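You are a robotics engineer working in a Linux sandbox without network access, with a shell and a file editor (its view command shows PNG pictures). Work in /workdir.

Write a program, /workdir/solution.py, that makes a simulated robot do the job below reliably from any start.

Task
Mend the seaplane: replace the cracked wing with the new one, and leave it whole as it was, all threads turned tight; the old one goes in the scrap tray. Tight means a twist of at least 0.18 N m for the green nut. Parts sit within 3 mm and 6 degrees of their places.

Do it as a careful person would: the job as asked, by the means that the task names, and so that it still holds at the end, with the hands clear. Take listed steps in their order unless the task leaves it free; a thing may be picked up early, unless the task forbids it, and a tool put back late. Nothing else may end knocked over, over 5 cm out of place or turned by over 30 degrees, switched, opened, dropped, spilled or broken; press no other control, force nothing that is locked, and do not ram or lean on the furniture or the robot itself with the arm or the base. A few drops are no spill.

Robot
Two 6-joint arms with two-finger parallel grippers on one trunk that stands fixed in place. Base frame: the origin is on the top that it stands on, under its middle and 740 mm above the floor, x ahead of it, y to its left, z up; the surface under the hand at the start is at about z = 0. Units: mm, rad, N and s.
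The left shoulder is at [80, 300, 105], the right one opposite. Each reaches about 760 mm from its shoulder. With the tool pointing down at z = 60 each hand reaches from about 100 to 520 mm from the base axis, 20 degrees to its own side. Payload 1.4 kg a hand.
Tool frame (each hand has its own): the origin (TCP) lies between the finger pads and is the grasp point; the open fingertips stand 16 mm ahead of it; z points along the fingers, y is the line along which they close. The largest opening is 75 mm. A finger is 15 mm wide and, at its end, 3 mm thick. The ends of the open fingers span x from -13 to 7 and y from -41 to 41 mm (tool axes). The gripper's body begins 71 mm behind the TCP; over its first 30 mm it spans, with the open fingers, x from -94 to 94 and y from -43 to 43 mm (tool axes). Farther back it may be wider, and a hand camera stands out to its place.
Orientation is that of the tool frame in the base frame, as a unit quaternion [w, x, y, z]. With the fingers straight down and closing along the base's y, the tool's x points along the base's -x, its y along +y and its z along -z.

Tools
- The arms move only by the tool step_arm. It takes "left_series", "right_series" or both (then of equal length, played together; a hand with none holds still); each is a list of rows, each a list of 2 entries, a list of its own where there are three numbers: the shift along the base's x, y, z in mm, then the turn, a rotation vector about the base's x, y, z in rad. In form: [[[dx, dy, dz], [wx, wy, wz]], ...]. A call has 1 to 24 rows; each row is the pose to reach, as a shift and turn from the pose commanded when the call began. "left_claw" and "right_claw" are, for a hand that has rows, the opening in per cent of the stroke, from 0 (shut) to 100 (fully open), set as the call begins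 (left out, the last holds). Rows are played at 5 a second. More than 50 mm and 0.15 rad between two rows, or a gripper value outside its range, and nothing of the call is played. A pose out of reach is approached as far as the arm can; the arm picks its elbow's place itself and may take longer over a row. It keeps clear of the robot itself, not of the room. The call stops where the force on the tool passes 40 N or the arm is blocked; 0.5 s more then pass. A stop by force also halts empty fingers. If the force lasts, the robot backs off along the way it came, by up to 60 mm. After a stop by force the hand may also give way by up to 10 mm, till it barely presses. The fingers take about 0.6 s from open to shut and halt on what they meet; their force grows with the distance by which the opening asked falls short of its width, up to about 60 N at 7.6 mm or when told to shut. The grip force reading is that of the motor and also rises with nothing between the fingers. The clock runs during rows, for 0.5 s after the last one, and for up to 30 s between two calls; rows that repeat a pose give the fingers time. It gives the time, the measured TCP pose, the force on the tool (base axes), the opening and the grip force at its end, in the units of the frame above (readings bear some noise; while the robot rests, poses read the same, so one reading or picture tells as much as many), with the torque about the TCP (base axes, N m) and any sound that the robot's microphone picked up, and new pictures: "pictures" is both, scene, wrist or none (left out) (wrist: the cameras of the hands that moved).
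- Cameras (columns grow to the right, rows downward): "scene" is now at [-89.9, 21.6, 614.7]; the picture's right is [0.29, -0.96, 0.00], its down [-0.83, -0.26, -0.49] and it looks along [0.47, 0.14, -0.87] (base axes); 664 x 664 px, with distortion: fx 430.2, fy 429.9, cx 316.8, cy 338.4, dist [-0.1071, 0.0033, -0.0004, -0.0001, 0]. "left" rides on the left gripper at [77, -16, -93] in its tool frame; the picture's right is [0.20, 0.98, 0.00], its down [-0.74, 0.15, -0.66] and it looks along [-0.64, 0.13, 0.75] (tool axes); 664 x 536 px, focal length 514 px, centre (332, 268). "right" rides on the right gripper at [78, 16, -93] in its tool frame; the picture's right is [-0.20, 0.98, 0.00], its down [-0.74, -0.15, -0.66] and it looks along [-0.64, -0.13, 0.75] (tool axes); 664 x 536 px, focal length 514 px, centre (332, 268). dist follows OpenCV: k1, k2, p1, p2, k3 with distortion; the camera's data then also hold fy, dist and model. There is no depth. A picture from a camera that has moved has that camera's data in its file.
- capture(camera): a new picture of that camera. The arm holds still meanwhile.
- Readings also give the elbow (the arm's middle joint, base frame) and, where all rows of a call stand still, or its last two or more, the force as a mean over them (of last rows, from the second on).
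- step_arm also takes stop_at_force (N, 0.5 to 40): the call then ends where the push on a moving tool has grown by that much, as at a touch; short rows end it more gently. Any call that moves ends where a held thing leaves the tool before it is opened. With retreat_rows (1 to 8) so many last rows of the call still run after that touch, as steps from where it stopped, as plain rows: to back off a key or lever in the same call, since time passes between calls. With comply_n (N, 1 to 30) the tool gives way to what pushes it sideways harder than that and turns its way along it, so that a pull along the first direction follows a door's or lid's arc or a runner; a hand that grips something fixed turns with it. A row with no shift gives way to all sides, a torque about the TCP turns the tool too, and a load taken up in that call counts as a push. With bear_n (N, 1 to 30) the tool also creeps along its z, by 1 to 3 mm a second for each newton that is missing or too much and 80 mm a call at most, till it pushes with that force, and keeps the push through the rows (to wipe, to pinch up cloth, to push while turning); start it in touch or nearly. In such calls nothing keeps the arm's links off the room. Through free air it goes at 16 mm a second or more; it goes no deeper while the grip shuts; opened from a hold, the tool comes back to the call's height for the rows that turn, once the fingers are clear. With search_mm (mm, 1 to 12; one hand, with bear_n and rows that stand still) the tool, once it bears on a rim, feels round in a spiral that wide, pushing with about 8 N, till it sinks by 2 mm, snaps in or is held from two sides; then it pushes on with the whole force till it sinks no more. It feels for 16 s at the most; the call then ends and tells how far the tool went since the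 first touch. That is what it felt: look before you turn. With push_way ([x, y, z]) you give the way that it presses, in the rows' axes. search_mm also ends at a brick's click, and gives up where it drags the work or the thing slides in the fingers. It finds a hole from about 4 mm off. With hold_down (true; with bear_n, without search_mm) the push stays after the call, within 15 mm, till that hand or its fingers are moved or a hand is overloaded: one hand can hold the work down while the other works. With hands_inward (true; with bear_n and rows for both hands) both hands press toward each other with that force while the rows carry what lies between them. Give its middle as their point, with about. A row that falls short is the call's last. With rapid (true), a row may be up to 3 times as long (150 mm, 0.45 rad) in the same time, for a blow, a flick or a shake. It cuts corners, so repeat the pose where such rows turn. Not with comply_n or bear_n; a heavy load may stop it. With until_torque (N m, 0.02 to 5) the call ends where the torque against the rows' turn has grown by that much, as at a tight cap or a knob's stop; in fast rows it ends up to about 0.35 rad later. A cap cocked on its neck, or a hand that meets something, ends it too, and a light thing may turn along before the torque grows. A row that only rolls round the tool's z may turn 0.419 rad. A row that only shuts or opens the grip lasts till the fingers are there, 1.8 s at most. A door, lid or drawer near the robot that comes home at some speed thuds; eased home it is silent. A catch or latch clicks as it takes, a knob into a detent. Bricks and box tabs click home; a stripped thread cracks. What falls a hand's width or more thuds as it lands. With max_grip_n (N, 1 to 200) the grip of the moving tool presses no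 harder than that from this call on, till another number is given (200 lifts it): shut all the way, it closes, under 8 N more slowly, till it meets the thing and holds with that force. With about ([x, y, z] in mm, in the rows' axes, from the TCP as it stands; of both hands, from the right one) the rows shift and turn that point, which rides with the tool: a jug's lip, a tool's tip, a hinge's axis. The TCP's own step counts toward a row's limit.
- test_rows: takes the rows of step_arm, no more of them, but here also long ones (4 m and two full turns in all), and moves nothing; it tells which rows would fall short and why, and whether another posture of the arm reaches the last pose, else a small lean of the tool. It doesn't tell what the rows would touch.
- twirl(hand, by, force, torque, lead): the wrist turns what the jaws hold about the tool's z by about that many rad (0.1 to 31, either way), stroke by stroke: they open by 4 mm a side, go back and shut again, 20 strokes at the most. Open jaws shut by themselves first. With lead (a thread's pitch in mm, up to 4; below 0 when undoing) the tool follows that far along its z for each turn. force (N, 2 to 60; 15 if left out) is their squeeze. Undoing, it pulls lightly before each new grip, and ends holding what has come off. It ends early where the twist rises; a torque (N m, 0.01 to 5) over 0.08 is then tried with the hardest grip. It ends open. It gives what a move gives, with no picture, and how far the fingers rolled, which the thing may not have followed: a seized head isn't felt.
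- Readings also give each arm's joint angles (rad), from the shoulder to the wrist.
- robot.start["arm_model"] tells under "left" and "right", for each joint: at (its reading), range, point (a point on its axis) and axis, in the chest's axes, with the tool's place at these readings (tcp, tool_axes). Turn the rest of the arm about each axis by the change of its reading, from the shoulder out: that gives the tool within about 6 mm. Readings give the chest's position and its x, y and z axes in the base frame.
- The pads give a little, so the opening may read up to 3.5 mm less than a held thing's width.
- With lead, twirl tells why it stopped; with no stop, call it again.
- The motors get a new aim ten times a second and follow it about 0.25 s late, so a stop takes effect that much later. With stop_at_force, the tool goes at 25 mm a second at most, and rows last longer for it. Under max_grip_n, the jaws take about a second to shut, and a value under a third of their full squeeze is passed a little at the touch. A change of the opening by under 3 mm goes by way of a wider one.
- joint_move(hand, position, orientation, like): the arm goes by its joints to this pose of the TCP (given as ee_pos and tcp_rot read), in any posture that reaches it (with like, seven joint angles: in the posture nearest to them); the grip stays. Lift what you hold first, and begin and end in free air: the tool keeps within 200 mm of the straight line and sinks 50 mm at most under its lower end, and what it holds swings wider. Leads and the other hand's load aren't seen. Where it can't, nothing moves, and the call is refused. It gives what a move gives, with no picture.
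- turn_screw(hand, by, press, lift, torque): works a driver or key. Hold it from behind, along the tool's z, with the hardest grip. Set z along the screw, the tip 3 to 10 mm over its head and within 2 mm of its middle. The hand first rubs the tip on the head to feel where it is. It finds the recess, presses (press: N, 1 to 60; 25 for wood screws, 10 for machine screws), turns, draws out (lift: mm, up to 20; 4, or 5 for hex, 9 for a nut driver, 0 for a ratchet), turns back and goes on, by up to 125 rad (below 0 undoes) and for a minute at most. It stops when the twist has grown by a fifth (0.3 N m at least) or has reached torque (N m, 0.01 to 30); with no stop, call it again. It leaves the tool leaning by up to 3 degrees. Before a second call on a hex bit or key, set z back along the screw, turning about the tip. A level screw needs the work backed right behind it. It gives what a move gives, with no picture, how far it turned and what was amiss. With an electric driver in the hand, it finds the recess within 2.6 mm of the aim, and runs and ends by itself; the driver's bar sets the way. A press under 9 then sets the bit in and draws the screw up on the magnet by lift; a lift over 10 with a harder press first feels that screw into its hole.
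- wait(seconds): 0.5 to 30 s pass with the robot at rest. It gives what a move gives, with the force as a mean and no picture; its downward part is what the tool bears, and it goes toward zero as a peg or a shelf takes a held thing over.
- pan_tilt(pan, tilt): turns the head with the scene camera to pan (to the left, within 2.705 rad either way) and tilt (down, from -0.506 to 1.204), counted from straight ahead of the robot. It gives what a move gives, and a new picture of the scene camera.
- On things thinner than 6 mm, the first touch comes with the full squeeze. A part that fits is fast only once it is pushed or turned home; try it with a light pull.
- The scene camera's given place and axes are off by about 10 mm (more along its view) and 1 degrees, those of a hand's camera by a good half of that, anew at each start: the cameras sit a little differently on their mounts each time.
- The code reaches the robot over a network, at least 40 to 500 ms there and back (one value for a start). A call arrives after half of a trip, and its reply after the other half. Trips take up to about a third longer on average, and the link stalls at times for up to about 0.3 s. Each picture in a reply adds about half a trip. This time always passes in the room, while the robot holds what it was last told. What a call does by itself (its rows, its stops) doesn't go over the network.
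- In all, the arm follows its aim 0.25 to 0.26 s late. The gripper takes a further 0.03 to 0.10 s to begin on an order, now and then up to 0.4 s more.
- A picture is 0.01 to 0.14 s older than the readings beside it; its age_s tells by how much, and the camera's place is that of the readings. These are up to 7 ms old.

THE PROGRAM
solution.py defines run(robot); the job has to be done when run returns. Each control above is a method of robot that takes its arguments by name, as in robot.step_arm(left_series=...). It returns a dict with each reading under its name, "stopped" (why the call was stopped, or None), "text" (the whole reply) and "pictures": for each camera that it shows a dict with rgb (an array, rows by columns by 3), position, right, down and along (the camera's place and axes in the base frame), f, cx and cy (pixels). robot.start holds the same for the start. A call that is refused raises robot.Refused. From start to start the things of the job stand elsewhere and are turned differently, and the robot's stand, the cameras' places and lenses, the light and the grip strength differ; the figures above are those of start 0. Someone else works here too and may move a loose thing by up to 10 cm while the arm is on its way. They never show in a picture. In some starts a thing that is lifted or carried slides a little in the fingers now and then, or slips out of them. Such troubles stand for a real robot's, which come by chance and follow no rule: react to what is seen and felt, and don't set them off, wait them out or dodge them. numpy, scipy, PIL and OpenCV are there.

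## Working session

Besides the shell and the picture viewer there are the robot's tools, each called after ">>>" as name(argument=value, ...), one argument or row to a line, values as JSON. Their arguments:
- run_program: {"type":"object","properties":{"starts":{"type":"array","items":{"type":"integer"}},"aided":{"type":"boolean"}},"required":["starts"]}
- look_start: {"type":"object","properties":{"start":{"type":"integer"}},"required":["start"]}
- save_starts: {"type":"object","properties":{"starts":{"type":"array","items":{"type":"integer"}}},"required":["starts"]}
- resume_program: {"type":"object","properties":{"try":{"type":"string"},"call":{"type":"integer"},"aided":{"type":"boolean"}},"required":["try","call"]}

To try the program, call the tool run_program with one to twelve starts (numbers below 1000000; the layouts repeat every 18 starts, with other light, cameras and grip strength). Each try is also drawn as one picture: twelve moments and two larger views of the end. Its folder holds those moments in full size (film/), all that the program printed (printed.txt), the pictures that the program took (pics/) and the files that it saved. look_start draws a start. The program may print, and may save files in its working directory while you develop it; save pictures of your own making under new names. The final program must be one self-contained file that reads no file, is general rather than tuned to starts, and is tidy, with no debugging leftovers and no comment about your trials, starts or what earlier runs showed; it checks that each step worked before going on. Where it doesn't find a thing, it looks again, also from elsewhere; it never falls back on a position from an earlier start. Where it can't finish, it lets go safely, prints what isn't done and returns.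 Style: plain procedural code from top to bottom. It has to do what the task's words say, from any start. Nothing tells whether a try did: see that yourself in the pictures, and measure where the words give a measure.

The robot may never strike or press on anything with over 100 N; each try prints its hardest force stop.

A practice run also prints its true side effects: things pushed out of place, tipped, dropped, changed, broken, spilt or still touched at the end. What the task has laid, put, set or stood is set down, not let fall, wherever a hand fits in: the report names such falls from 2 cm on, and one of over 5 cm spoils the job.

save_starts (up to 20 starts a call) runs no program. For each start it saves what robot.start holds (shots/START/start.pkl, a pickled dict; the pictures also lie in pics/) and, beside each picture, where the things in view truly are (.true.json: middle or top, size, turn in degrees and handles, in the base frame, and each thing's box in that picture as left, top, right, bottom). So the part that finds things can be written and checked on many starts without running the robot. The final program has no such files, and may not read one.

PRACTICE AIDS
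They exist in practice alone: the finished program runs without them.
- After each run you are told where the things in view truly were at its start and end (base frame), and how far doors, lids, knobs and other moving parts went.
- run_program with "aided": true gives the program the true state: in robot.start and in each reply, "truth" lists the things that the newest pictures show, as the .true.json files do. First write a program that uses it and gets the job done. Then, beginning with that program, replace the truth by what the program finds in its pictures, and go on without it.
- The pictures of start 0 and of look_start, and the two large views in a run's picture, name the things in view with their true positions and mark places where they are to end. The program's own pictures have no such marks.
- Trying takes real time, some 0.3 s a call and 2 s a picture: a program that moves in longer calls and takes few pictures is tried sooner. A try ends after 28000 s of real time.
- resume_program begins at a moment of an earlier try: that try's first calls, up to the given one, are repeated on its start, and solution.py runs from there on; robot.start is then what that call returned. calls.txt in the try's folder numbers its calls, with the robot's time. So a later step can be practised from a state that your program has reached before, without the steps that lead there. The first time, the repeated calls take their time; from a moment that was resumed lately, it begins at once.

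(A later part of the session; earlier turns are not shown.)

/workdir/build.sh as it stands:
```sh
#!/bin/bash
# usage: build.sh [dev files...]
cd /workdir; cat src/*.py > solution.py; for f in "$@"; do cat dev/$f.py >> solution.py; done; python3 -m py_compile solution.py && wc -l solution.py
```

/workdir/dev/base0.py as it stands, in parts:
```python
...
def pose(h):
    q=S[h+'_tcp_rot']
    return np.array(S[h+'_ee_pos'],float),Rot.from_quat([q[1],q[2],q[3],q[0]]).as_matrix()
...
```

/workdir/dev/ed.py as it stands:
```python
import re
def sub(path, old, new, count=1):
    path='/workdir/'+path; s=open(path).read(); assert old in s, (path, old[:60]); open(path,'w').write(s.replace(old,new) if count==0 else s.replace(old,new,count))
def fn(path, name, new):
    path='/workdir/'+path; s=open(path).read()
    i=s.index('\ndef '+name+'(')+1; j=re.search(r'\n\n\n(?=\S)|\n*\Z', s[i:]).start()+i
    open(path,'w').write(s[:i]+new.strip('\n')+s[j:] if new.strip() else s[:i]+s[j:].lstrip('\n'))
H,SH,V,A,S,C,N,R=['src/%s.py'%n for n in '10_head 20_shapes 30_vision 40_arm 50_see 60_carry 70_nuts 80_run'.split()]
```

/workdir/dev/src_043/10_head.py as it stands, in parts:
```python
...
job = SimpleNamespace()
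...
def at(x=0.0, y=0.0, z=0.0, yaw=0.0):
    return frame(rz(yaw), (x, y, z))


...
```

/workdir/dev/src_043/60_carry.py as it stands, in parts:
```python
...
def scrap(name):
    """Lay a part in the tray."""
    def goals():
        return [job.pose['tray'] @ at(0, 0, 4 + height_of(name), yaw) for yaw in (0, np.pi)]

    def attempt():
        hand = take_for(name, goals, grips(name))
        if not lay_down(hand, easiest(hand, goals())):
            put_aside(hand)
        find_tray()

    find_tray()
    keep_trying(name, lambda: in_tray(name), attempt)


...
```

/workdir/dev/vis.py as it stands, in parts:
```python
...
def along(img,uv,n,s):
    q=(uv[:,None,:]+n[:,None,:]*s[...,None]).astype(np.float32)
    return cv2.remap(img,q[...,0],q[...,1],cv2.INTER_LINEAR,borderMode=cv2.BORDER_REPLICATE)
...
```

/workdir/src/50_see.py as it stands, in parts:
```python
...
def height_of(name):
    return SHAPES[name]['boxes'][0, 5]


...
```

>>> run_program(
  starts=[400,402,411,410,418,429],
  aided=true,
)

```text
start 400: the program ran to its end; ended at 1353 s after 698 calls; force stops 0; side effects: none; picture: runs/043_start400/film.png
truly, at the start (base frame, mm): seaplane body middle [233.0, -64.0, 70.0], turned -126.0 degrees; new wing middle [189.0, 152.0, 19.0], turned 7.0 degrees; cabin block middle [206.0, -45.0, 100.0], turned -126.0 degrees; yellow wing middle [206.0, -45.0, 123.0], turned -126.0 degrees; green nut middle [226.0, -18.0, 136.0], turned -126.0 degrees; green nut middle [187.0, -71.0, 136.0], turned -126.0 degrees; cracked wing middle [206.0, -45.0, 77.0], turned -126.0 degrees; scrap top [305.0, -320.0, 4.0], turned -90.0 degrees; scrap tray middle [305.0, -320.0, 14.0], turned -90.0 degrees; wing rest middle [189.0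, 152.0, 7.0], turned -83.0 degrees; seaplane leaflet middle [606.0, -68.0, 133.0], turned -89.0 degrees
truly, at the end (base frame, mm): seaplane body middle [231.0, -72.0, 70.0], turned -132.0 degrees; new wing middle [206.0, -49.0, 77.0], turned -132.0 degrees; cabin block middle [207.0, -49.0, 100.0], turned -133.0 degrees; yellow wing middle [206.0, -49.0, 123.0], turned -131.0 degrees; green nut middle [228.0, -25.0, 136.0], turned -131.0 degrees; green nut middle [184.0, -74.0, 136.0], turned -35.0 degrees; cracked wing middle [301.0, -327.0, 9.0], turned 179.0 degrees; scrap top [305.0, -328.0, 4.0], turned -90.0 degrees; scrap tray middle [305.0, -328.0, 14.0], turned -90.0 degrees; wing rest middle [189.0, 152.0, 7.0], turned -83.0 degrees

start 402: the program ran to its end; ended at 1381 s after 712 calls; force stops 0; side effects: none; picture: runs/043_start402/film.png
truly, at the start (base frame, mm): seaplane body middle [251.0, 22.0, 70.0], turned -93.0 degrees; new wing middle [248.0, 197.0, 19.0], turned -21.0 degrees; cabin block middle [217.0, 24.0, 100.0], turned -93.0 degrees; yellow wing middle [217.0, 24.0, 123.0], turned -93.0 degrees; green nut middle [219.0, 57.0, 136.0], turned -93.0 degrees; green nut middle [215.0, -9.0, 136.0], turned -93.0 degrees; cracked wing middle [217.0, 24.0, 77.0], turned -93.0 degrees; scrap top [355.0, -270.0, 4.0], turned -90.0 degrees; scrap tray middle [355.0, -270.0, 14.0], turned -90.0 degrees; wing rest middle [248.0, 197.0, 7.0], turned -111.0 degrees; seaplane leaflet middle [642.0, -26.0, 133.0], turned -89.0 degrees
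truly, at the end (base frame, mm): seaplane body middle [246.0, 18.0, 70.0], turned -98.0 degrees; new wing middle [213.0, 24.0, 77.0], turned -99.0 degrees; cabin block middle [213.0, 24.0, 100.0], turned -99.0 degrees; yellow wing middle [213.0, 24.0, 123.0], turned -98.0 degrees; green nut middle [218.0, 56.0, 136.0], turned 50.0 degrees; green nut middle [208.0, -9.0, 136.0], turned 49.0 degrees; cracked wing middle [353.0, -266.0, 9.0], turned -179.0 degrees; scrap top [355.0, -270.0, 4.0], turned -90.0 degrees; scrap tray middle [355.0, -270.0, 14.0], turned -90.0 degrees; wing rest middle [248.0, 197.0, 7.0], turned -111.0 degrees

start 411: the program ran to its end; ended at 1567 s after 727 calls; force stops 0; side effects: none; picture: runs/043_start411/film.png
truly, at the start (base frame, mm): seaplane body middle [384.0, -106.0, 70.0], turned -101.0 degrees; new wing middle [221.0, 155.0, 19.0], turned 0.0 degrees; cabin block middle [352.0, -100.0, 100.0], turned -101.0 degrees; yellow wing middle [352.0, -100.0, 123.0], turned -101.0 degrees; green nut middle [358.0, -67.0, 136.0], turned -101.0 degrees; green nut middle [346.0, -132.0, 136.0], turned -101.0 degrees; cracked wing middle [352.0, -100.0, 77.0], turned -101.0 degrees; scrap top [355.0, -270.0, 4.0], turned -90.0 degrees; scrap tray middle [355.0, -270.0, 14.0], turned -90.0 degrees; wing rest middle [221.0, 155.0, 7.0], turned -90.0 degrees; seaplane leaflet middle [646.0, -41.0, 133.0], turned -94.0 degrees
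truly, at the end (base frame, mm): seaplane body middle [378.0, -121.0, 70.0], turned -115.0 degrees; new wing middle [348.0, -106.0, 77.0], turned 65.0 degrees; cabin block middle [348.0, -107.0, 100.0], turned -115.0 degrees; yellow wing middle [347.0, -107.0, 123.0], turned -114.0 degrees; green nut middle [361.0, -77.0, 136.0], turned 12.0 degrees; green nut middle [334.0, -137.0, 136.0], turned 57.0 degrees; cracked wing middle [356.0, -273.0, 9.0], turned -179.0 degrees; scrap top [356.0, -277.0, 4.0], turned -90.0 degrees; scrap tray middle [356.0, -277.0, 14.0], turned -90.0 degrees; wing rest middle [221.0, 155.0, 7.0], turned -90.0 degrees

start 410: the program ran to its end; ended at 1559 s after 699 calls; force stops 0; side effects: none; picture: runs/043_start410/film.png
truly, at the start (base frame, mm): seaplane body middle [295.0, 88.0, 70.0], turned -55.0 degrees; new wing middle [300.0, 299.0, 19.0], turned -9.0 degrees; cabin block middle [267.0, 69.0, 100.0], turned -55.0 degrees; yellow wing middle [267.0, 69.0, 123.0], turned -55.0 degrees; green nut middle [248.0, 96.0, 136.0], turned -55.0 degrees; green nut middle [286.0, 42.0, 136.0], turned -55.0 degrees; cracked wing middle [267.0, 69.0, 77.0], turned -55.0 degrees; scrap top [355.0, -170.0, 4.0], turned -90.0 degrees; wing rest middle [300.0, 299.0, 7.0], turned -99.0 degrees; scrap tray middle [355.0, -170.0, 14.0], turned -90.0 degrees; seaplane leaflet middle [651.0, 123.0, 133.0], turned -89.0 degrees
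truly, at the end (base frame, mm): seaplane body middle [301.0, 84.0, 70.0], turned -64.0 degrees; new wing middle [271.0, 69.0, 77.0], turned -65.0 degrees; cabin block middle [271.0, 69.0, 100.0], turned -65.0 degrees; yellow wing middle [271.0, 69.0, 123.0], turned -64.0 degrees; green nut middle [257.0, 99.0, 136.0], turned 51.0 degrees; green nut middle [285.0, 40.0, 136.0], turned -11.0 degrees; cracked wing middle [354.0, -164.0, 9.0], turned 0.0 degrees; scrap top [355.0, -170.0, 4.0], turned -90.0 degrees; wing rest middle [300.0, 299.0, 7.0], turned -99.0 degrees; scrap tray middle [355.0, -170.0, 14.0], turned -90.0 degrees

start 418: the program ran to its end; ended at 1514 s after 723 calls; force stops 0; side effects: none; picture: runs/043_start418/film.png
truly, at the start (base frame, mm): seaplane body middle [233.0, -64.0, 70.0], turned -126.0 degrees; new wing middle [189.0, 152.0, 19.0], turned 7.0 degrees; cabin block middle [206.0, -45.0, 100.0], turned -126.0 degrees; yellow wing middle [206.0, -45.0, 123.0], turned -126.0 degrees; green nut middle [226.0, -18.0, 136.0], turned -126.0 degrees; green nut middle [187.0, -71.0, 136.0], turned -126.0 degrees; cracked wing middle [206.0, -45.0, 77.0], turned -126.0 degrees; scrap top [305.0, -320.0, 4.0], turned -90.0 degrees; scrap tray middle [305.0, -320.0, 14.0], turned -90.0 degrees; wing rest middle [189.0, 152.0, 7.0], turned -83.0 degrees; seaplane leaflet middle [606.0, -68.0, 133.0], turned -89.0 degrees
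truly, at the end (base frame, mm): seaplane body middle [221.0, -70.0, 70.0], turned -142.0 degrees; new wing middle [200.0, -44.0, 77.0], turned -142.0 degrees; cabin block middle [200.0, -44.0, 100.0], turned -142.0 degrees; yellow wing middle [200.0, -44.0, 123.0], turned -141.0 degrees; green nut middle [226.0, -24.0, 136.0], turned -36.0 degrees; green nut middle [174.0, -65.0, 136.0], turned 83.0 degrees; cracked wing middle [303.0, -321.0, 9.0], turned 179.0 degrees; scrap top [305.0, -328.0, 4.0], turned -90.0 degrees; scrap tray middle [305.0, -328.0, 14.0], turned -90.0 degrees; wing rest middle [189.0, 152.0, 7.0], turned -83.0 degrees

start 429: the program ran to its end; ended at 1444 s after 717 calls; force stops 0; side effects: none; picture: runs/043_start429/film.png
truly, at the start (base frame, mm): seaplane body middle [384.0, -106.0, 70.0], turned -101.0 degrees; new wing middle [221.0, 155.0, 19.0], turned 0.0 degrees; cabin block middle [352.0, -100.0, 100.0], turned -101.0 degrees; yellow wing middle [352.0, -100.0, 123.0], turned -101.0 degrees; green nut middle [358.0, -67.0, 136.0], turned -101.0 degrees; green nut middle [346.0, -132.0, 136.0], turned -101.0 degrees; cracked wing middle [352.0, -100.0, 77.0], turned -101.0 degrees; scrap top [355.0, -270.0, 4.0], turned -90.0 degrees; scrap tray middle [355.0, -270.0, 14.0], turned -90.0 degrees; wing rest middle [221.0, 155.0, 7.0], turned -90.0 degrees; seaplane leaflet middle [646.0, -41.0, 133.0], turned -94.0 degrees
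truly, at the end (base frame, mm): seaplane body middle [380.0, -111.0, 70.0], turned -109.0 degrees; new wing middle [348.0, -100.0, 77.0], turned 71.0 degrees; cabin block middle [348.0, -100.0, 100.0], turned -109.0 degrees; yellow wing middle [348.0, -100.0, 123.0], turned -108.0 degrees; green nut middle [359.0, -69.0, 136.0], turned 0.0 degrees; green nut middle [337.0, -131.0, 136.0], turned 54.0 degrees; cracked wing middle [359.0, -269.0, 9.0], turned -179.0 degrees; scrap top [355.0, -270.0, 4.0], turned -90.0 degrees; scrap tray middle [355.0, -270.0, 14.0], turned -90.0 degrees; wing rest middle [221.0, 154.0, 7.0], turned -90.0 degrees
```

```bash
cd /workdir && ./build.sh && for s in 400 411 418; do echo == $s; grep -n -E "SURVEY|find_furniture|scrap tray|=====" runs/043_start$s/log.txt | sed -E "s/TRUTH.*('scrap tray': [^]]*\]).*/TRUTH \1/" | cut -c1-260 | head -22; done
```

```text
2290 solution.py
== 400
1:[0] ===== 0 survey sim 0.0 real 0
6:[5] TRUTH 'scrap tray': [(305, -320, 14, -90, 0)]
8:[5] find_furniture = True 
124:[24] find_furniture = True 
163:[27] SURVEY {'body': array([ 197.4,  -42.3,    0. , -125.5,    0. ]), 'leaflet': array([505., -60.,   0.,   0.,   0.]), 'tray': array([ 295., -315.,    0.,    0.,    0.]), 'new wing': array([178.5, 155.2,  19.9,   7.3,   0.3])}
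164:[27] ===== 1 take_apart first nut sim 97.8 real 115
361:[149] ===== 2 take_apart second nut sim 343.9 real 505
543:[268] ===== 3 take_apart yellow wing sim 575.4 real 977
583:[286] ===== 4 take_apart cabin sim 608.3 real 1032
652:[308] ===== 5 scrap cracked wing sim 649.6 real 1101
654:[310] find_furniture = True 
686:[327]    TRUTH 'scrap tray': [(305, -328, 14, -90, 0)]
692:[329] find_furniture = True 
693:[329] ===== 6 gather sim 692.9 real 1167
694:[329] ===== 7 put_on new wing sim 692.9 real 1167
745:[356] ===== 8 put_on cabin sim 737.1 real 1230
793:[381] ===== 9 put_on yellow wing sim 781.4 real 1294
846:[406] ===== 10 screw_on first nut sim 819.2 real 1351
1037:[524] ===== 11 screw_on second nut sim 1041.7 real 1635
1193:[623] ===== 12 straighten 0.20943951023931956 0.15707963267948966 sim 1238.8 real 1907
1217:[634] ===== 13 tighten first nut sim 1255.7 real 1924
1320:[665] ===== 14 tighten second nut sim 1296.2 real 2030
== 411
1:[0] ===== 0 survey sim 0.0 real 0
6:[5] TRUTH 'scrap tray': [(355, -270, 14, -90, 0)]
8:[5] find_furniture = True 
124:[25] find_furniture = True 
163:[28] SURVEY {'body': array([ 351. , -115.2,    0. , -103.6,    0. ]), 'leaflet': array([557.5, -60. ,   0. ,  -6. ,   0. ]), 'tray': array([ 342.5, -282.5,    0. ,   -2. ,    0. ]), 'new wing': array([232.7, 146.8,  19.1,  -2.6,   0.2])}
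164:[28] ===== 1 take_apart first nut sim 93.7 real 106
405:[161] ===== 2 take_apart second nut sim 389.7 real 565
577:[271] ===== 3 take_apart yellow wing sim 633.6 real 1045
619:[290] ===== 4 take_apart cabin sim 669.9 real 1100
662:[311] ===== 5 scrap cracked wing sim 709.5 real 1162
664:[313] find_furniture = True 
696:[330]    TRUTH 'scrap tray': [(356, -277, 14, -90, 0)]
702:[332] find_furniture = True 
703:[332] ===== 6 gather sim 759.7 real 1233
704:[332] ===== 7 put_on new wing sim 759.7 real 1233
734:[344]   find_furniture = True 
820:[370] ===== 8 put_on cabin sim 857.5 real 1353
874:[375]   find_furniture = True 
967:[403] ===== 9 put_on yellow wing sim 928.8 real 1440
1014:[426] ===== 10 screw_on first nut sim 968.3 real 1480
1240:[549] ===== 11 screw_on second nut sim 1227.1 real 1774
1388:[644] ===== 12 straighten 0.20943951023931956 0.15707963267948966 sim 1433.9 real 2094
== 418
1:[0] ===== 0 survey sim 0.0 real 0
6:[5] TRUTH 'scrap tray': [(305, -320, 14, -90, 0)]
8:[5] find_furniture = True 
124:[25] find_furniture = True 
163:[28] SURVEY {'body': array([ 198.2,  -42.4,    0. , -125.3,    0. ]), 'leaflet': array([507.5, -62.5,   0. ,   0. ,   0. ]), 'tray': array([ 297.5, -315. ,    0. ,    0. ,    0. ]), 'new wing': array([179.5, 155.4,  19.6,   7.5,   0.6])}
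164:[28] ===== 1 take_apart first nut sim 104.1 real 122
364:[156] ===== 2 take_apart second nut sim 376.5 real 542
544:[274] ===== 3 take_apart yellow wing sim 629.8 real 1089
585:[294] ===== 4 take_apart cabin sim 668.3 real 1148
653:[314] ===== 5 scrap cracked wing sim 709.1 real 1206
656:[317] find_furniture = True 
688:[334]    TRUTH 'scrap tray': [(305, -328, 14, -90, 0)]
694:[336] find_furniture = True 
695:[336] ===== 6 gather sim 759.7 real 1278
696:[336] ===== 7 put_on new wing sim 759.7 real 1278
729:[349]    find_furniture = True 
758:[368] ===== 8 put_on cabin sim 827.6 real 1370
844:[400] ===== 9 put_on yellow wing sim 885.5 real 1439
890:[423] ===== 10 screw_on first nut sim 925.4 real 1479
1056:[532] ===== 11 screw_on second nut sim 1145.9 real 1733
1213:[634] ===== 12 straighten 0.20943951023931956 0.15707963267948966 sim 1367.2 real 2070
1236:[644] ===== 13 tighten first nut sim 1385.1 real 2093
```

```bash
cd /workdir && sed -n 672,692p runs/043_start400/log.txt | cut -c1-230; sed -n 684,700p runs/043_start411/log.txt | cut -c1-230; ls runs/043_start400/pics | grep -E '^3(2|3)[0-9].*png' | tr '\n' ' '
```

```text
[318]    play_rows = False n5 r [ 192.   -47.8  147.9 -117.1   11.5] F[-0.7 -0.7 -1.8] Mz 0.01 w47.3 err[-0.1 -0.2 -1.8  0.3] spare 18
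[319]    play_rows = False n5 r [ 191.8  -48.7  164.2 -117.1   11.5] F[-0.1 -0.4 -1.9] Mz 0.00 w47.3 err[-0.3 -1.1 -2.5  0.4] spare 14
[319] lay_down right [ 295. -315.    9.  180.    0.]
[320]   TRUTH {'cracked wi': [(298, -319, 51, 179, 1)]}
[320]  play_rows = False n21 r [ 291.  -315.3   64.   179.6   11. ] F[ 3.4  0.3 -0.2] Mz -0.05 w47.3 err[-0.8 -0.3 -2.7  0.7] spare 37
[320]   fit#254 n1 r28 115=0.80 d [2.3 0.1 1.  0.1 0.2 0.1]
[320]  check_grip = True 
[320]  lower right [ 295. -315.    9.  180.    0.] (30,18,6,-2)
[321]   play_rows = False n5 r [ 293.6 -314.4   49.5  179.5   11.5] F[ 0.1 -0.5 -0.1] Mz 0.00 w47.3 err[-0.4  0.5 -1.2  0.2] spare 40
[322]   play_rows = False n5 r [ 292.8 -314.9   37.4  179.6   11.3] F[ 2.4 -0.6 -0.9] Mz -0.01 w47.3 err[-1.2 -0.  -1.3  0.2] spare 43
[323]   play_rows = False n5 r [ 291.6 -314.8   25.3  179.4   11.4] F[ 0.5 -0.2  0.6] Mz 0.03 w47.3 err[-2.5  0.1 -1.4  0.2] spare 44
[324]   play_rows = False n4 r [ 293.3 -314.9   21.   179.5   11.4] F[-0.6 -0.2  3.7] Mz -0.02 w47.3 err[-0.7 -0.1  2.3  0.2] spare 43
[325]  play_rows = False n3 r [ 293.4 -314.9   21.1  179.4   11.4] F[-0.3  0.1  1.8] Mz -0.01 w65.5 err[-0.6 -0.   2.4  0.2] spare 43
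[326]  play_rows = False n3 r [ 294.5 -314.8   55.   179.4   11.8] F[ 0.  -0.2 -0.7] Mz -0.01 w65.5 err[ 1.1 -0.  -1.1  0.4] spare 39
[327]    TRUTH {'cracked wi': [(301, -327, 9, 179, 0)], 'scrap tray': [(305, -328, 14, -90, 0)]}
[327]   play_rows = False n1 r [ 294.5 -314.8   54.9  179.4   11.8] F[ 1.4 -0.4 -0.6] Mz 0.02 w65.5 err[ 0.  -0.  -0.1  0. ] spare 40
[327]    fit#255 n1 r31 123=0.86 d [0.5 8.  0.6 0.1 0.1 0.1]
[327]   sight_part = True 
[327]  look_at = 8.20 
[328] play_rows = False n9 r [ 287.  -454.9  187.6  143.4   24.7] F[ 0.9 -0.2 -2.2] Mz -0.06 w65.5 err[-2.   0.2 -0.2  0.4] spare 23
[329] find_furniture = True 
[322] lay_down right [ 342.5 -282.5    9.   178.     0. ]
[323]   TRUTH {'cracked wi': [(351, -266, 53, -179, 0)]}
[323]  play_rows = False n21 r [ 337.4 -281.3   66.2  178.2   11.6] F[0.3 0.4 0. ] Mz 0.01 w47.1 err[-1.4  1.1 -1.   0.3] spare 39
[323]   fit#235 n1 r26 117=0.82 d [ 1.3 -0.2  0.9  0.   0.1  0. ]
[323]  check_grip = True 
[323]  lower right [ 342.5 -282.5    9.   178.     0. ] (30,18,6,-2)
[324]   play_rows = False n5 r [ 339.5 -282.9   50.3  178.    11.4] F[-0.9  0.6 -0.4] Mz 0.01 w47.1 err[-0.7 -0.2 -1.1  0.4] spare 43
[325]   play_rows = False n5 r [ 339.1 -283.2   38.   178.    11.4] F[ 0.6  0.7 -0.3] Mz 0.02 w47.1 err[-1.  -0.4 -1.3  0.4] spare 45
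[326]   play_rows = False n5 r [ 339.2 -283.2   26.5  178.    11.4] F[ 0.  -0.8 -0.6] Mz 0.03 w47.1 err[-0.9 -0.5 -0.8  0.5] spare 48
[327]   play_rows = False n4 r [ 341.4 -282.9   22.2  178.1   12. ] F[2.5 1.3 4.4] Mz -0.02 w47.1 err[ 1.3 -0.2  2.9  0.3] spare 50
[328]  play_rows = False n3 r [ 342.1 -282.7   22.1  178.    12.3] F[0.3 0.3 3.9] Mz 0.02 w65.0 err[2.  0.  2.7 0.6] spare 50
[329]  play_rows = False n3 r [ 342.5 -282.8   55.5  178.    12. ] F[-0.5  0.1 -0.1] Mz 0.00 w65.0 err[ 0.5 -0.  -1.5  0.3] spare 42
[330]    TRUTH {'cracked wi': [(356, -273, 9, -179, 0)], 'scrap tray': [(356, -277, 14, -90, 0)]}
[330]   play_rows = False n1 r [ 342.6 -282.8   55.4  178.    12. ] F[-0.6  0.  -0.4] Mz 0.00 w65.0 err[ 0.1  0.  -0.1  0. ] spare 42
[330]    fit#236 n1 r30 123=0.85 d [-2.1  6.9  1.2  0.2  0.2 -0. ]
[330]   sight_part = True 
[330]  look_at = 7.54 
321_right.png 328_right.png 330_right.png 331_right.png 
```

```bash
cd /workdir && python3 - <<'E'
exec(open('dev/ed.py').read())
sub(C,'''    """Lay a part in the tray."""
    def goals():
        return [job.pose['tray'] @ at(0, 0, 4 + height_of(name), yaw)''','''    """Lay a part in the tray, without pressing: the opening fingers would drag the tray along."""
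    def goals():
        return [job.pose['tray'] @ at(0, 0, 6.5 + height_of(name), yaw)''')
E
./build.sh; for s in 400 402 411 410 418 429; do echo == $s; grep -E "RAISED|!!|twist_on_nut" runs/043_start$s/log.txt | cut -c1-170 | awk 'NR<=14'; tail -1 runs/043_start$s/log.txt; done; cat src/70_nuts.py
```

```text
2290 solution.py
== 400
[643]  twist_on_nut = -0.01 Fz 14.6 plane 9.2
[644]  twist_on_nut = 0.02 Fz 11.8 plane 9.4
[645]  twist_on_nut = -0.02 Fz 10.8 plane 9.3
[646]  twist_on_nut = -0.02 Fz 12.4 plane 9.5
[647]  twist_on_nut = -0.11 Fz 9.2 plane 9.4
[648]  twist_on_nut = 0.07 Fz 13.7 plane 9.6
[649]  twist_on_nut = 0.02 Fz 12.9 plane 9.4
[650]  twist_on_nut = 0.11 Fz 9.6 plane 9.4
[651]  twist_on_nut = 0.02 Fz 11.5 plane 9.3
[652]  twist_on_nut = 0.06 Fz 10.1 plane 9.3
[653]  twist_on_nut = 0.02 Fz 11.0 plane 9.2
[654]  twist_on_nut = 0.03 Fz 12.9 plane 9.3
[655]  twist_on_nut = 0.01 Fz 13.2 plane 9.5
[656]  twist_on_nut = -0.02 Fz 11.8 plane 9.6
[698] END real 2147 cpu 61 sim 1353.0
== 402
[663]  twist_on_nut = 0.04 Fz 14.2 plane 8.8
[664]  twist_on_nut = 0.01 Fz 11.1 plane 8.9
[665]  twist_on_nut = -0.11 Fz 7.2 plane 8.8
[666]  twist_on_nut = -0.09 Fz 9.6 plane 8.9
[667]  twist_on_nut = 0.08 Fz 9.4 plane 8.9
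[668]  twist_on_nut = 0.03 Fz 13.4 plane 8.9
[669]  twist_on_nut = -0.05 Fz 10.5 plane 8.9
[670]  twist_on_nut = 0.02 Fz 8.7 plane 8.9
[671]  twist_on_nut = 0.19 Fz 9.9 plane 8.7
[672]  twist_on_nut = 0.24 Fz 11.4 plane 8.9
[673]  twist_on_nut = 0.33 Fz 12.5 plane 8.8
[674]  twist_on_nut = 0.36 Fz 12.8 plane 8.6
[675]  twist_on_nut = 0.62 Fz 11.8 plane 6.9
[689]  twist_on_nut = -0.03 Fz 13.1 plane -0.0
[712] END real 2138 cpu 62 sim 1381.0
== 411
[339]    play_rows RAISED Lost('new wing')
[339]   lift_free RAISED Lost('new wing')
[339]  take RAISED Lost('new wing')
[339] take_for RAISED Lost('new wing')
[371]    look_at RAISED Lost('cabin')
[371]   grasp RAISED Lost('cabin')
[371]  take RAISED Lost('cabin')
[371] take_for RAISED Lost('cabin')
[664]  twist_on_nut = 0.06 Fz 14.8 plane 8.8
[665]  twist_on_nut = 0.05 Fz 11.6 plane 8.8
[666]  twist_on_nut = -0.09 Fz 8.5 plane 8.7
[667]  twist_on_nut = -0.02 Fz 11.2 plane 8.8
[668]  twist_on_nut = -0.02 Fz 11.1 plane 8.7
[669]  twist_on_nut = 0.05 Fz 12.5 plane 8.8
[727] END real 2377 cpu 84 sim 1567.0
== 410
[275]     !! step_arm stopped in row 5 (left hand): the held thing left the tool; the commanded pose is now the measured one | stopped in row 5 (left hand): the held thin
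[275]    play_rows RAISED Lost('second nut')
[275]   lower RAISED Lost('second nut')
[275]  lay_down RAISED Lost('second nut')
[275] put_aside RAISED Lost('second nut')
[392]    look_at RAISED Lost('yellow wing')
[392]   grasp RAISED Lost('yellow wing')
[392]  take RAISED Lost('yellow wing')
[392] take_for RAISED Lost('yellow wing')
[653]  twist_on_nut = -0.04 Fz 13.6 plane 9.8
[654]  twist_on_nut = -0.11 Fz 9.4 plane 9.9
[655]  twist_on_nut = -0.19 Fz 8.0 plane 9.8
[656]  twist_on_nut = 0.05 Fz 12.2 plane 9.8
[657]  twist_on_nut = -0.03 Fz 9.5 plane 9.8
[699] END real 2251 cpu 76 sim 1558.8
== 418
[651]  twist_on_nut = -0.01 Fz 12.4 plane 9.5
[652]  twist_on_nut = -0.08 Fz 12.1 plane 9.5
[653]  twist_on_nut = -0.15 Fz 7.9 plane 9.7
[654]  twist_on_nut = -0.14 Fz 8.5 plane 9.6
[655]  twist_on_nut = 0.01 Fz 11.2 plane 9.6
[656]  twist_on_nut = -0.06 Fz 8.7 plane 9.4
[657]  twist_on_nut = 0.06 Fz 9.9 plane 9.4
[658]  twist_on_nut = 0.01 Fz 11.5 plane 9.3
[659]  twist_on_nut = 0.05 Fz 10.8 plane 9.3
[660]  twist_on_nut = 0.02 Fz 8.3 plane 9.3
[661]  twist_on_nut = -0.02 Fz 8.6 plane 9.1
[662]  twist_on_nut = 0.05 Fz 11.7 plane 9.1
[663]  twist_on_nut = -0.02 Fz 10.7 plane 9.2
[664]  twist_on_nut = 0.06 Fz 13.6 plane 9.2
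[723] END real 2443 cpu 67 sim 1513.5
== 429
[679]  twist_on_nut = 0.06 Fz 12.2 plane 9.3
[680]  twist_on_nut = 0.05 Fz 13.7 plane 9.2
[681]  twist_on_nut = -0.06 Fz 12.3 plane 9.2
[682]  twist_on_nut = 0.09 Fz 12.0 plane 9.2
[683]  twist_on_nut = 0.05 Fz 12.4 plane 8.8
[684]  twist_on_nut = 0.11 Fz 10.7 plane 9.0
[685]  twist_on_nut = 0.04 Fz 12.8 plane 9.1
[686]  twist_on_nut = 0.01 Fz 10.8 plane 9.2
[687]  twist_on_nut = 0.07 Fz 11.7 plane 9.2
[688]  twist_on_nut = 0.07 Fz 12.1 plane 9.3
[689]  twist_on_nut = 0.15 Fz 9.3 plane 9.3
[690]  twist_on_nut = 0.25 Fz 15.1 plane 9.3
[691]  twist_on_nut = 0.36 Fz 10.5 plane 8.5
[692]  twist_on_nut = 0.48 Fz 12.2 plane 5.3
[717] END real 2179 cpu 67 sim 1443.7
# ---------------------------------------------------------------- the nuts

PITCH = 2.0
TEST_LIFT = 21.0  # a nut is drawn up so far to tell whether the thread holds it
PRESS = 13.0  # N; borne down on so hard, the plane turns on the table only at well over the twist asked
TIGHT = 0.25  # N m; the least reading that counts as tight, over the 0.18 asked because the reading is rough
UTMOST = 0.55  # N m; the reading at which to stop even though the plane stands fast


def nut_hold(nut, yaw, lean):
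    """The tool on a nut, turned to this yaw about it."""
    return at(*nut[:3, 3], yaw) @ tip_pose(lean, tip_height(NUTS[0]))


def roll_range(hand, nut, lean):
    """The least and greatest yaw of the longest turn that the arm can make about a nut."""
    yaws = np.arctan2(*(nut[:3, 3] - foot(hand))[1::-1]) + np.arange(-130, 131, 4) * DEG
    best, first = (yaws[0], yaws[0]), None
    for yaw in yaws:
        if spare(hand, nut_hold(nut, yaw, lean)) < 3 * DEG:
            first = None
        else:
            first = yaw if first is None else first
            best = max(best, (first, yaw), key=np.ptp)
    return best


def choose_turner(name):
    """The hand and lean that make the longest strokes on a nut at the top of its stud."""
    nut = level(job.pose['body'] @ PLACES[name], FREE + 2)

    def worth(choice):
        hand, lean = choice
        stroke = 60 * min(3, (np.ptp(roll_range(hand, nut, lean)) / DEG - 4) // 60)
        if np.ptp(roll_range(hand, up(nut, 8), lean)) < 70 * DEG:
            return -np.inf
        return stroke - 4.5 * abs(lean) / DEG - 0.1 * np.linalg.norm(nut[:3, 3] - foot(hand))

    return max(((hand, lean * DEG) for hand in HANDS for lean in (0, 4, 8, 12, 16, 20, 25)), key=worth)


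def next_stroke(hand, nut, lean, way):
    """The yaw at which to grip a nut's flats for a turn this way, and how far the arm can then turn."""
    low, high = roll_range(hand, up(nut, 1), lean)
    begin, end = (low, high) if way > 0 else (high, low)
    yaw = begin + way * (way * (yaw_of(nut) + 30 * DEG - begin) % (60 * DEG))
    return yaw, way * (end - yaw)


def roll_path(hand, name, goal, angle, step=0.14):
    """Motor angles that turn the tool about a nut's axis by this angle, so that it ends at the goal."""
    def turned(T, by):
        axis = at(*apply(T @ inv(goal), job.pose[name][:3, 3]))
        return axis @ at(yaw=by) @ inv(axis) @ T

    start, unturned = aimed(hand), turned(goal, -angle)
    return [motor_angles(hand, turned(blend(start, unturned, share), angle * share))
            for share in np.linspace(0, 1, int(abs(angle) / step) + 2)[1:]]


def look_at_nut(hand, name):
    if not sight_on_studs(hand_view(hand), name):
        raise Lost(name)


def reach_nut(hand, name, lean, way):
    """Bring the open fingers down round a nut that is on its stud."""
    for _ in range(4):
        before = job.pose[name]
        T = nut_hold(before, next_stroke(hand, before, lean, way)[0], lean)
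        travel(hand, raised(hand, T, FREE + 22 - before[2, 3]), gape(name), look=True)
        look_at_nut(hand, name)
        if gap(before, job.pose[name])[0] < 8:
            if not glide(hand, frame(T[:3, :3], T[:3, 3] + job.pose[name][:3, 3] - before[:3, 3]), 6.0):
                return
            back_off(hand, 26)
    raise Lost(name)


def grip_nut(hand, name, lean, way, force=25):
    """Turn the open fingers back round a nut and shut them on its flats; gives how far they can turn it."""
    def roll_back(look):
        yaw, ahead = next_stroke(hand, job.pose[name], lean, way)
        T = nut_hold(job.pose[name], yaw, lean)
        angle = motor_angles(hand, T)[5] - job.arm[hand].aim[5]
        angle += wrap(yaw_of(T) - yaw_of(aimed(hand)) - angle)
        if look or abs(angle) > 5 * DEG:
            path = roll_path(hand, name, T, angle, 0.25)
            play_rows(hand, path + path[-1:] * 2, gape(name), look=look, rapid=True)
        return T, ahead

    for _ in range(3):
        roll_back(True)
        look_at_nut(hand, name)
        T, ahead = roll_back(False)
        settle(hand, T, 1.0, 3)
        if close_on(hand, name, force):
            return ahead
        set_jaws(hand, gape(name))
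    raise Lost(name)


def turn_nut(hand, name, angle, press=0.0):
    """Turn the gripped nut along its thread, and meanwhile draw the plane back toward where it stood."""
    nut = job.pose[name]
    homeward = (job.home @ PLACES[name])[:2, 3] - nut[:2, 3]
    homeward *= min(1.0, 4.0 / max(np.linalg.norm(homeward), 0.1)) * abs(angle) / np.pi * (not press)
    z = np.clip(nut[2, 3] + PITCH * angle / (2 * np.pi), SEATED, FREE)
    job.pose[name] = at(*(nut[:2, 3] + homeward), z, yaw_of(nut) + angle)
    T = up(job.pose[name] @ inv(job.arm[hand].grip), -press)
    play_rows(hand, roll_path(hand, name, T, angle), touching=True)


def bear_down(hand, name, lean, way):
    """Grip a nut hard and press on it, so that the plane stands fast; gives how far the arm can turn it."""
    ahead = grip_nut(hand, name, lean, way, force=200)
    T = job.pose[name] @ inv(job.arm[hand].grip)
    play_rows(hand, [pressing(hand, T, PRESS * share) for share in (0.25, 0.5, 0.75)], touching=True)
    return ahead


def loosen(hand, name, lean):
    """Give a nut that may be tight its first, short stroke."""
    ahead = bear_down(hand, name, lean, 1)
    poses = [job.pose[name] @ at(yaw=turned) for turned in np.linspace(0, min(ahead, 60 * DEG), 13)]
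    play_rows(hand, [pressing(hand, pose @ inv(job.arm[hand].grip), PRESS) for pose in poses], touching=True)
    job.pose[name] = poses[-1]
    release(hand, gape(name), strained=True)


def unscrew(name):
    """Turn a nut off its stud; gives the hand that then holds it."""
    hand, lean = choose_turner(name)
    reach_nut(hand, name, lean, 1)
    if job.pose[name][2, 3] < SEATED + 1.5:
        loosen(hand, name, lean)
    for _ in range(45):
        ahead = grip_nut(hand, name, lean, 1)
        left = (FREE - job.pose[name][2, 3]) / PITCH * 2 * np.pi
        turn_nut(hand, name, min(ahead, np.pi, max(left, 0) + 120 * DEG))
        if job.pose[name][2, 3] > FREE - 1.1 and lift_free(hand, name, TEST_LIFT):
            return hand
        release(hand, gape(name))
    raise Stuck(f'the {name} does not come off')


def start_thread(name):
    """Fetch a nut, set it on its stud and turn it until the thread holds it. Gives the hand and its lean."""
    hand, lean = choose_turner(name)
    arm, hold = job.arm[hand], at(yaw=90 * DEG) @ tip_pose(lean, tip_height(name))
    take_for(name, anywhere, [(0, hand, at(yaw=k * 60 * DEG) @ hold) for k in range(6)])
    for aside in ((0, 0), (0, 0), (1, 0), (-1, 0), (0, 1), (0, -1)):
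        top = level(job.pose['body'] @ PLACES[name], FREE)
        yaw = roll_range(hand, up(top, 9), lean)[1] - 6 * DEG
        place = inv(job.pose['body']) @ level(nut_hold(top, yaw, lean) @ arm.grip, FREE)
        place[:2, 3] = PLACES[name][:2, 3] + aside
        goal = line_up(hand, place, 4)
        if goal is None:
            continue
        lower(hand, goal, (-3,))
        job.pose[name] = goal
        turn_nut(hand, name, -min(np.pi, yaw - roll_range(hand, top, lean)[0]), press=3)
        if not lift_free(hand, name, TEST_LIFT):
            job.on_plane.append(name)
            release(hand, gape(name), strained=True)
            return hand, lean
    put_aside(hand)
    raise Lost(name)


def twist_on_nut(hand):
    """The twist that the fingers put on the nut, by two reckonings of which the lesser counts (N m)."""
    force, moment = np.array(job.now[hand + '_force']), job.now[hand + '_moment'][2]
    return min(moment, moment + np.cross(where(hand)[:3, 0] * WRIST_TO_TCP[0] / 1000, force)[2])


def bear_and_turn(hand, name, lean):
    """Bear down on a nut and make one stroke in small steps; tells whether it has become tight."""
    arm, step = job.arm[hand], 9 * DEG
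    ahead = bear_down(hand, name, lean, -1)
    nut, yaws, twists, tight = job.pose[name], [], [], False
    for turned in np.arange(0, ahead, step):
        play_rows(hand, [pressing(hand, nut @ at(yaw=-turned) @ inv(arm.grip), PRESS)], touching=True, look=True)
        twists.append(twist_on_nut(hand))
        height = max(SEATED, nut[2, 3] - PITCH * turned / (2 * np.pi))
        job.pose[name] = held = level(where(hand) @ arm.grip, height)
        seen = follow_plane(hand_view(hand), 7, 0.01, [name])
        job.pose[name] = held
        yaws.append(yaw_of(job.pose['body']))
        dragged = wrap(yaws[-3:][0] - yaws[-1])
        tight = (dragged > 5 * DEG and max(twists[-2:]) > TIGHT) or min(twists[-2:]) > UTMOST
        if tight or not seen or dragged > 1.4 * step:
            break
    release(hand, gape(name), strained=True)
    return tight


def screw_on(name):
    """Bring a nut onto its stud, if it is not there, and turn it down until it all but touches the wing."""
    def is_down():
        return name in job.on_plane and job.pose[name][2, 3] < SEATED + 0.8

    def attempt():
        if name in job.on_plane:
            hand, lean = choose_turner(name)
            reach_nut(hand, name, lean, -1)
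        else:
            hand, lean = start_thread(name)
        for strokes in range(45):
            if is_down():
                break
            if strokes > 2 and job.pose[name][2, 3] > FREE - 1.0:
                put_aside(unscrew(name))
                return
            ahead = grip_nut(hand, name, lean, -1)
            left = (job.pose[name][2, 3] - SEATED - 0.5) / PITCH * 2 * np.pi
            turn_nut(hand, name, -np.clip(left, 0, min(ahead, np.pi)))
            release(hand, gape(name))
        back_off(hand, 30)

    keep_trying(name, is_down, attempt)


def straighten(ahead, within):
    """Slide the plane to where it stood, or turned `ahead` of that by what the tightening will turn it back."""
    name = 'yellow wing'

    def is_straight():
        far, angle = gap(job.pose['body'], job.home @ at(yaw=ahead))
        return name in job.on_plane and far < 25 and angle < within

    try:
        keep_trying(name, is_straight, lambda: slide_plane(job.home @ at(yaw=ahead)))
    except Stuck:
        put_on(name)


def tighten(name):
    """Turn a nut home until it is tight, and note how it then stands."""
    def attempt():
        screw_on(name)
        hand, lean = choose_turner(name)
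        reach_nut(hand, name, lean, -1)
        tight = any(bear_and_turn(hand, name, lean) for _ in range(5))
        back_off(hand, 30)
        look_at_nut(hand, name)
        if tight and job.pose[name][2, 3] < SEATED + 0.8:
            job.tight[name] = yaw_of(seat(name))

    keep_trying(name, lambda: name in job.tight, attempt)


def check_nuts():
    """Look whether each nut still stands as it did when it was tight, and if not tighten it again."""
    for name in NUTS:
        if not find_on_studs(name) or wrap(yaw_of(seat(name)) - job.tight[name], symmetry(name)) > 5 * DEG:
            del job.tight[name]
            tighten(name)
```

```bash
cd /workdir && grep -B60 "look_at RAISED" runs/043_start411/log.txt | grep TRUTH | tail -1 | cut -c1-200; grep "TRUTH.*cabin" runs/043_start411/log.txt | sed -E "s/TRUTH.*('cabin bloc': [^]]*\]).*/\1/" | awk -F'[][]' '$2>305 && $2<385'; ./build.sh && python3 dev/unused.py && rm -rf dev/src_044 && cp -r src dev/src_044 && cp solution.py dev/solution_044.py && md5sum solution.py && grep -n -E "open\(|pickle|truth|imwrite" solution.py; grep -c print solution.py
```

```text
[371]     TRUTH {'cabin bloc': [(198, -90, 18, -111, 0)]}
[311]     'cabin bloc': [(129, -78, 18, -117, 0)]
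[371]     'cabin bloc': [(198, -90, 18, -111, 0)]
[384]    'cabin bloc': [(349, -104, 165, -100, 1)]
2290 solution.py
unused []
undefined set()
triple blanks 0 section heads ['\n\n\n', '\n\n\n', '\n\n\n', '\n\n\n', '\n\n\n', '\n\n\n', '\n\n\n', '\n\n\n', '\n\n\n']
e47fb35543cafeb99288b4903953ea42  solution.py
2
```

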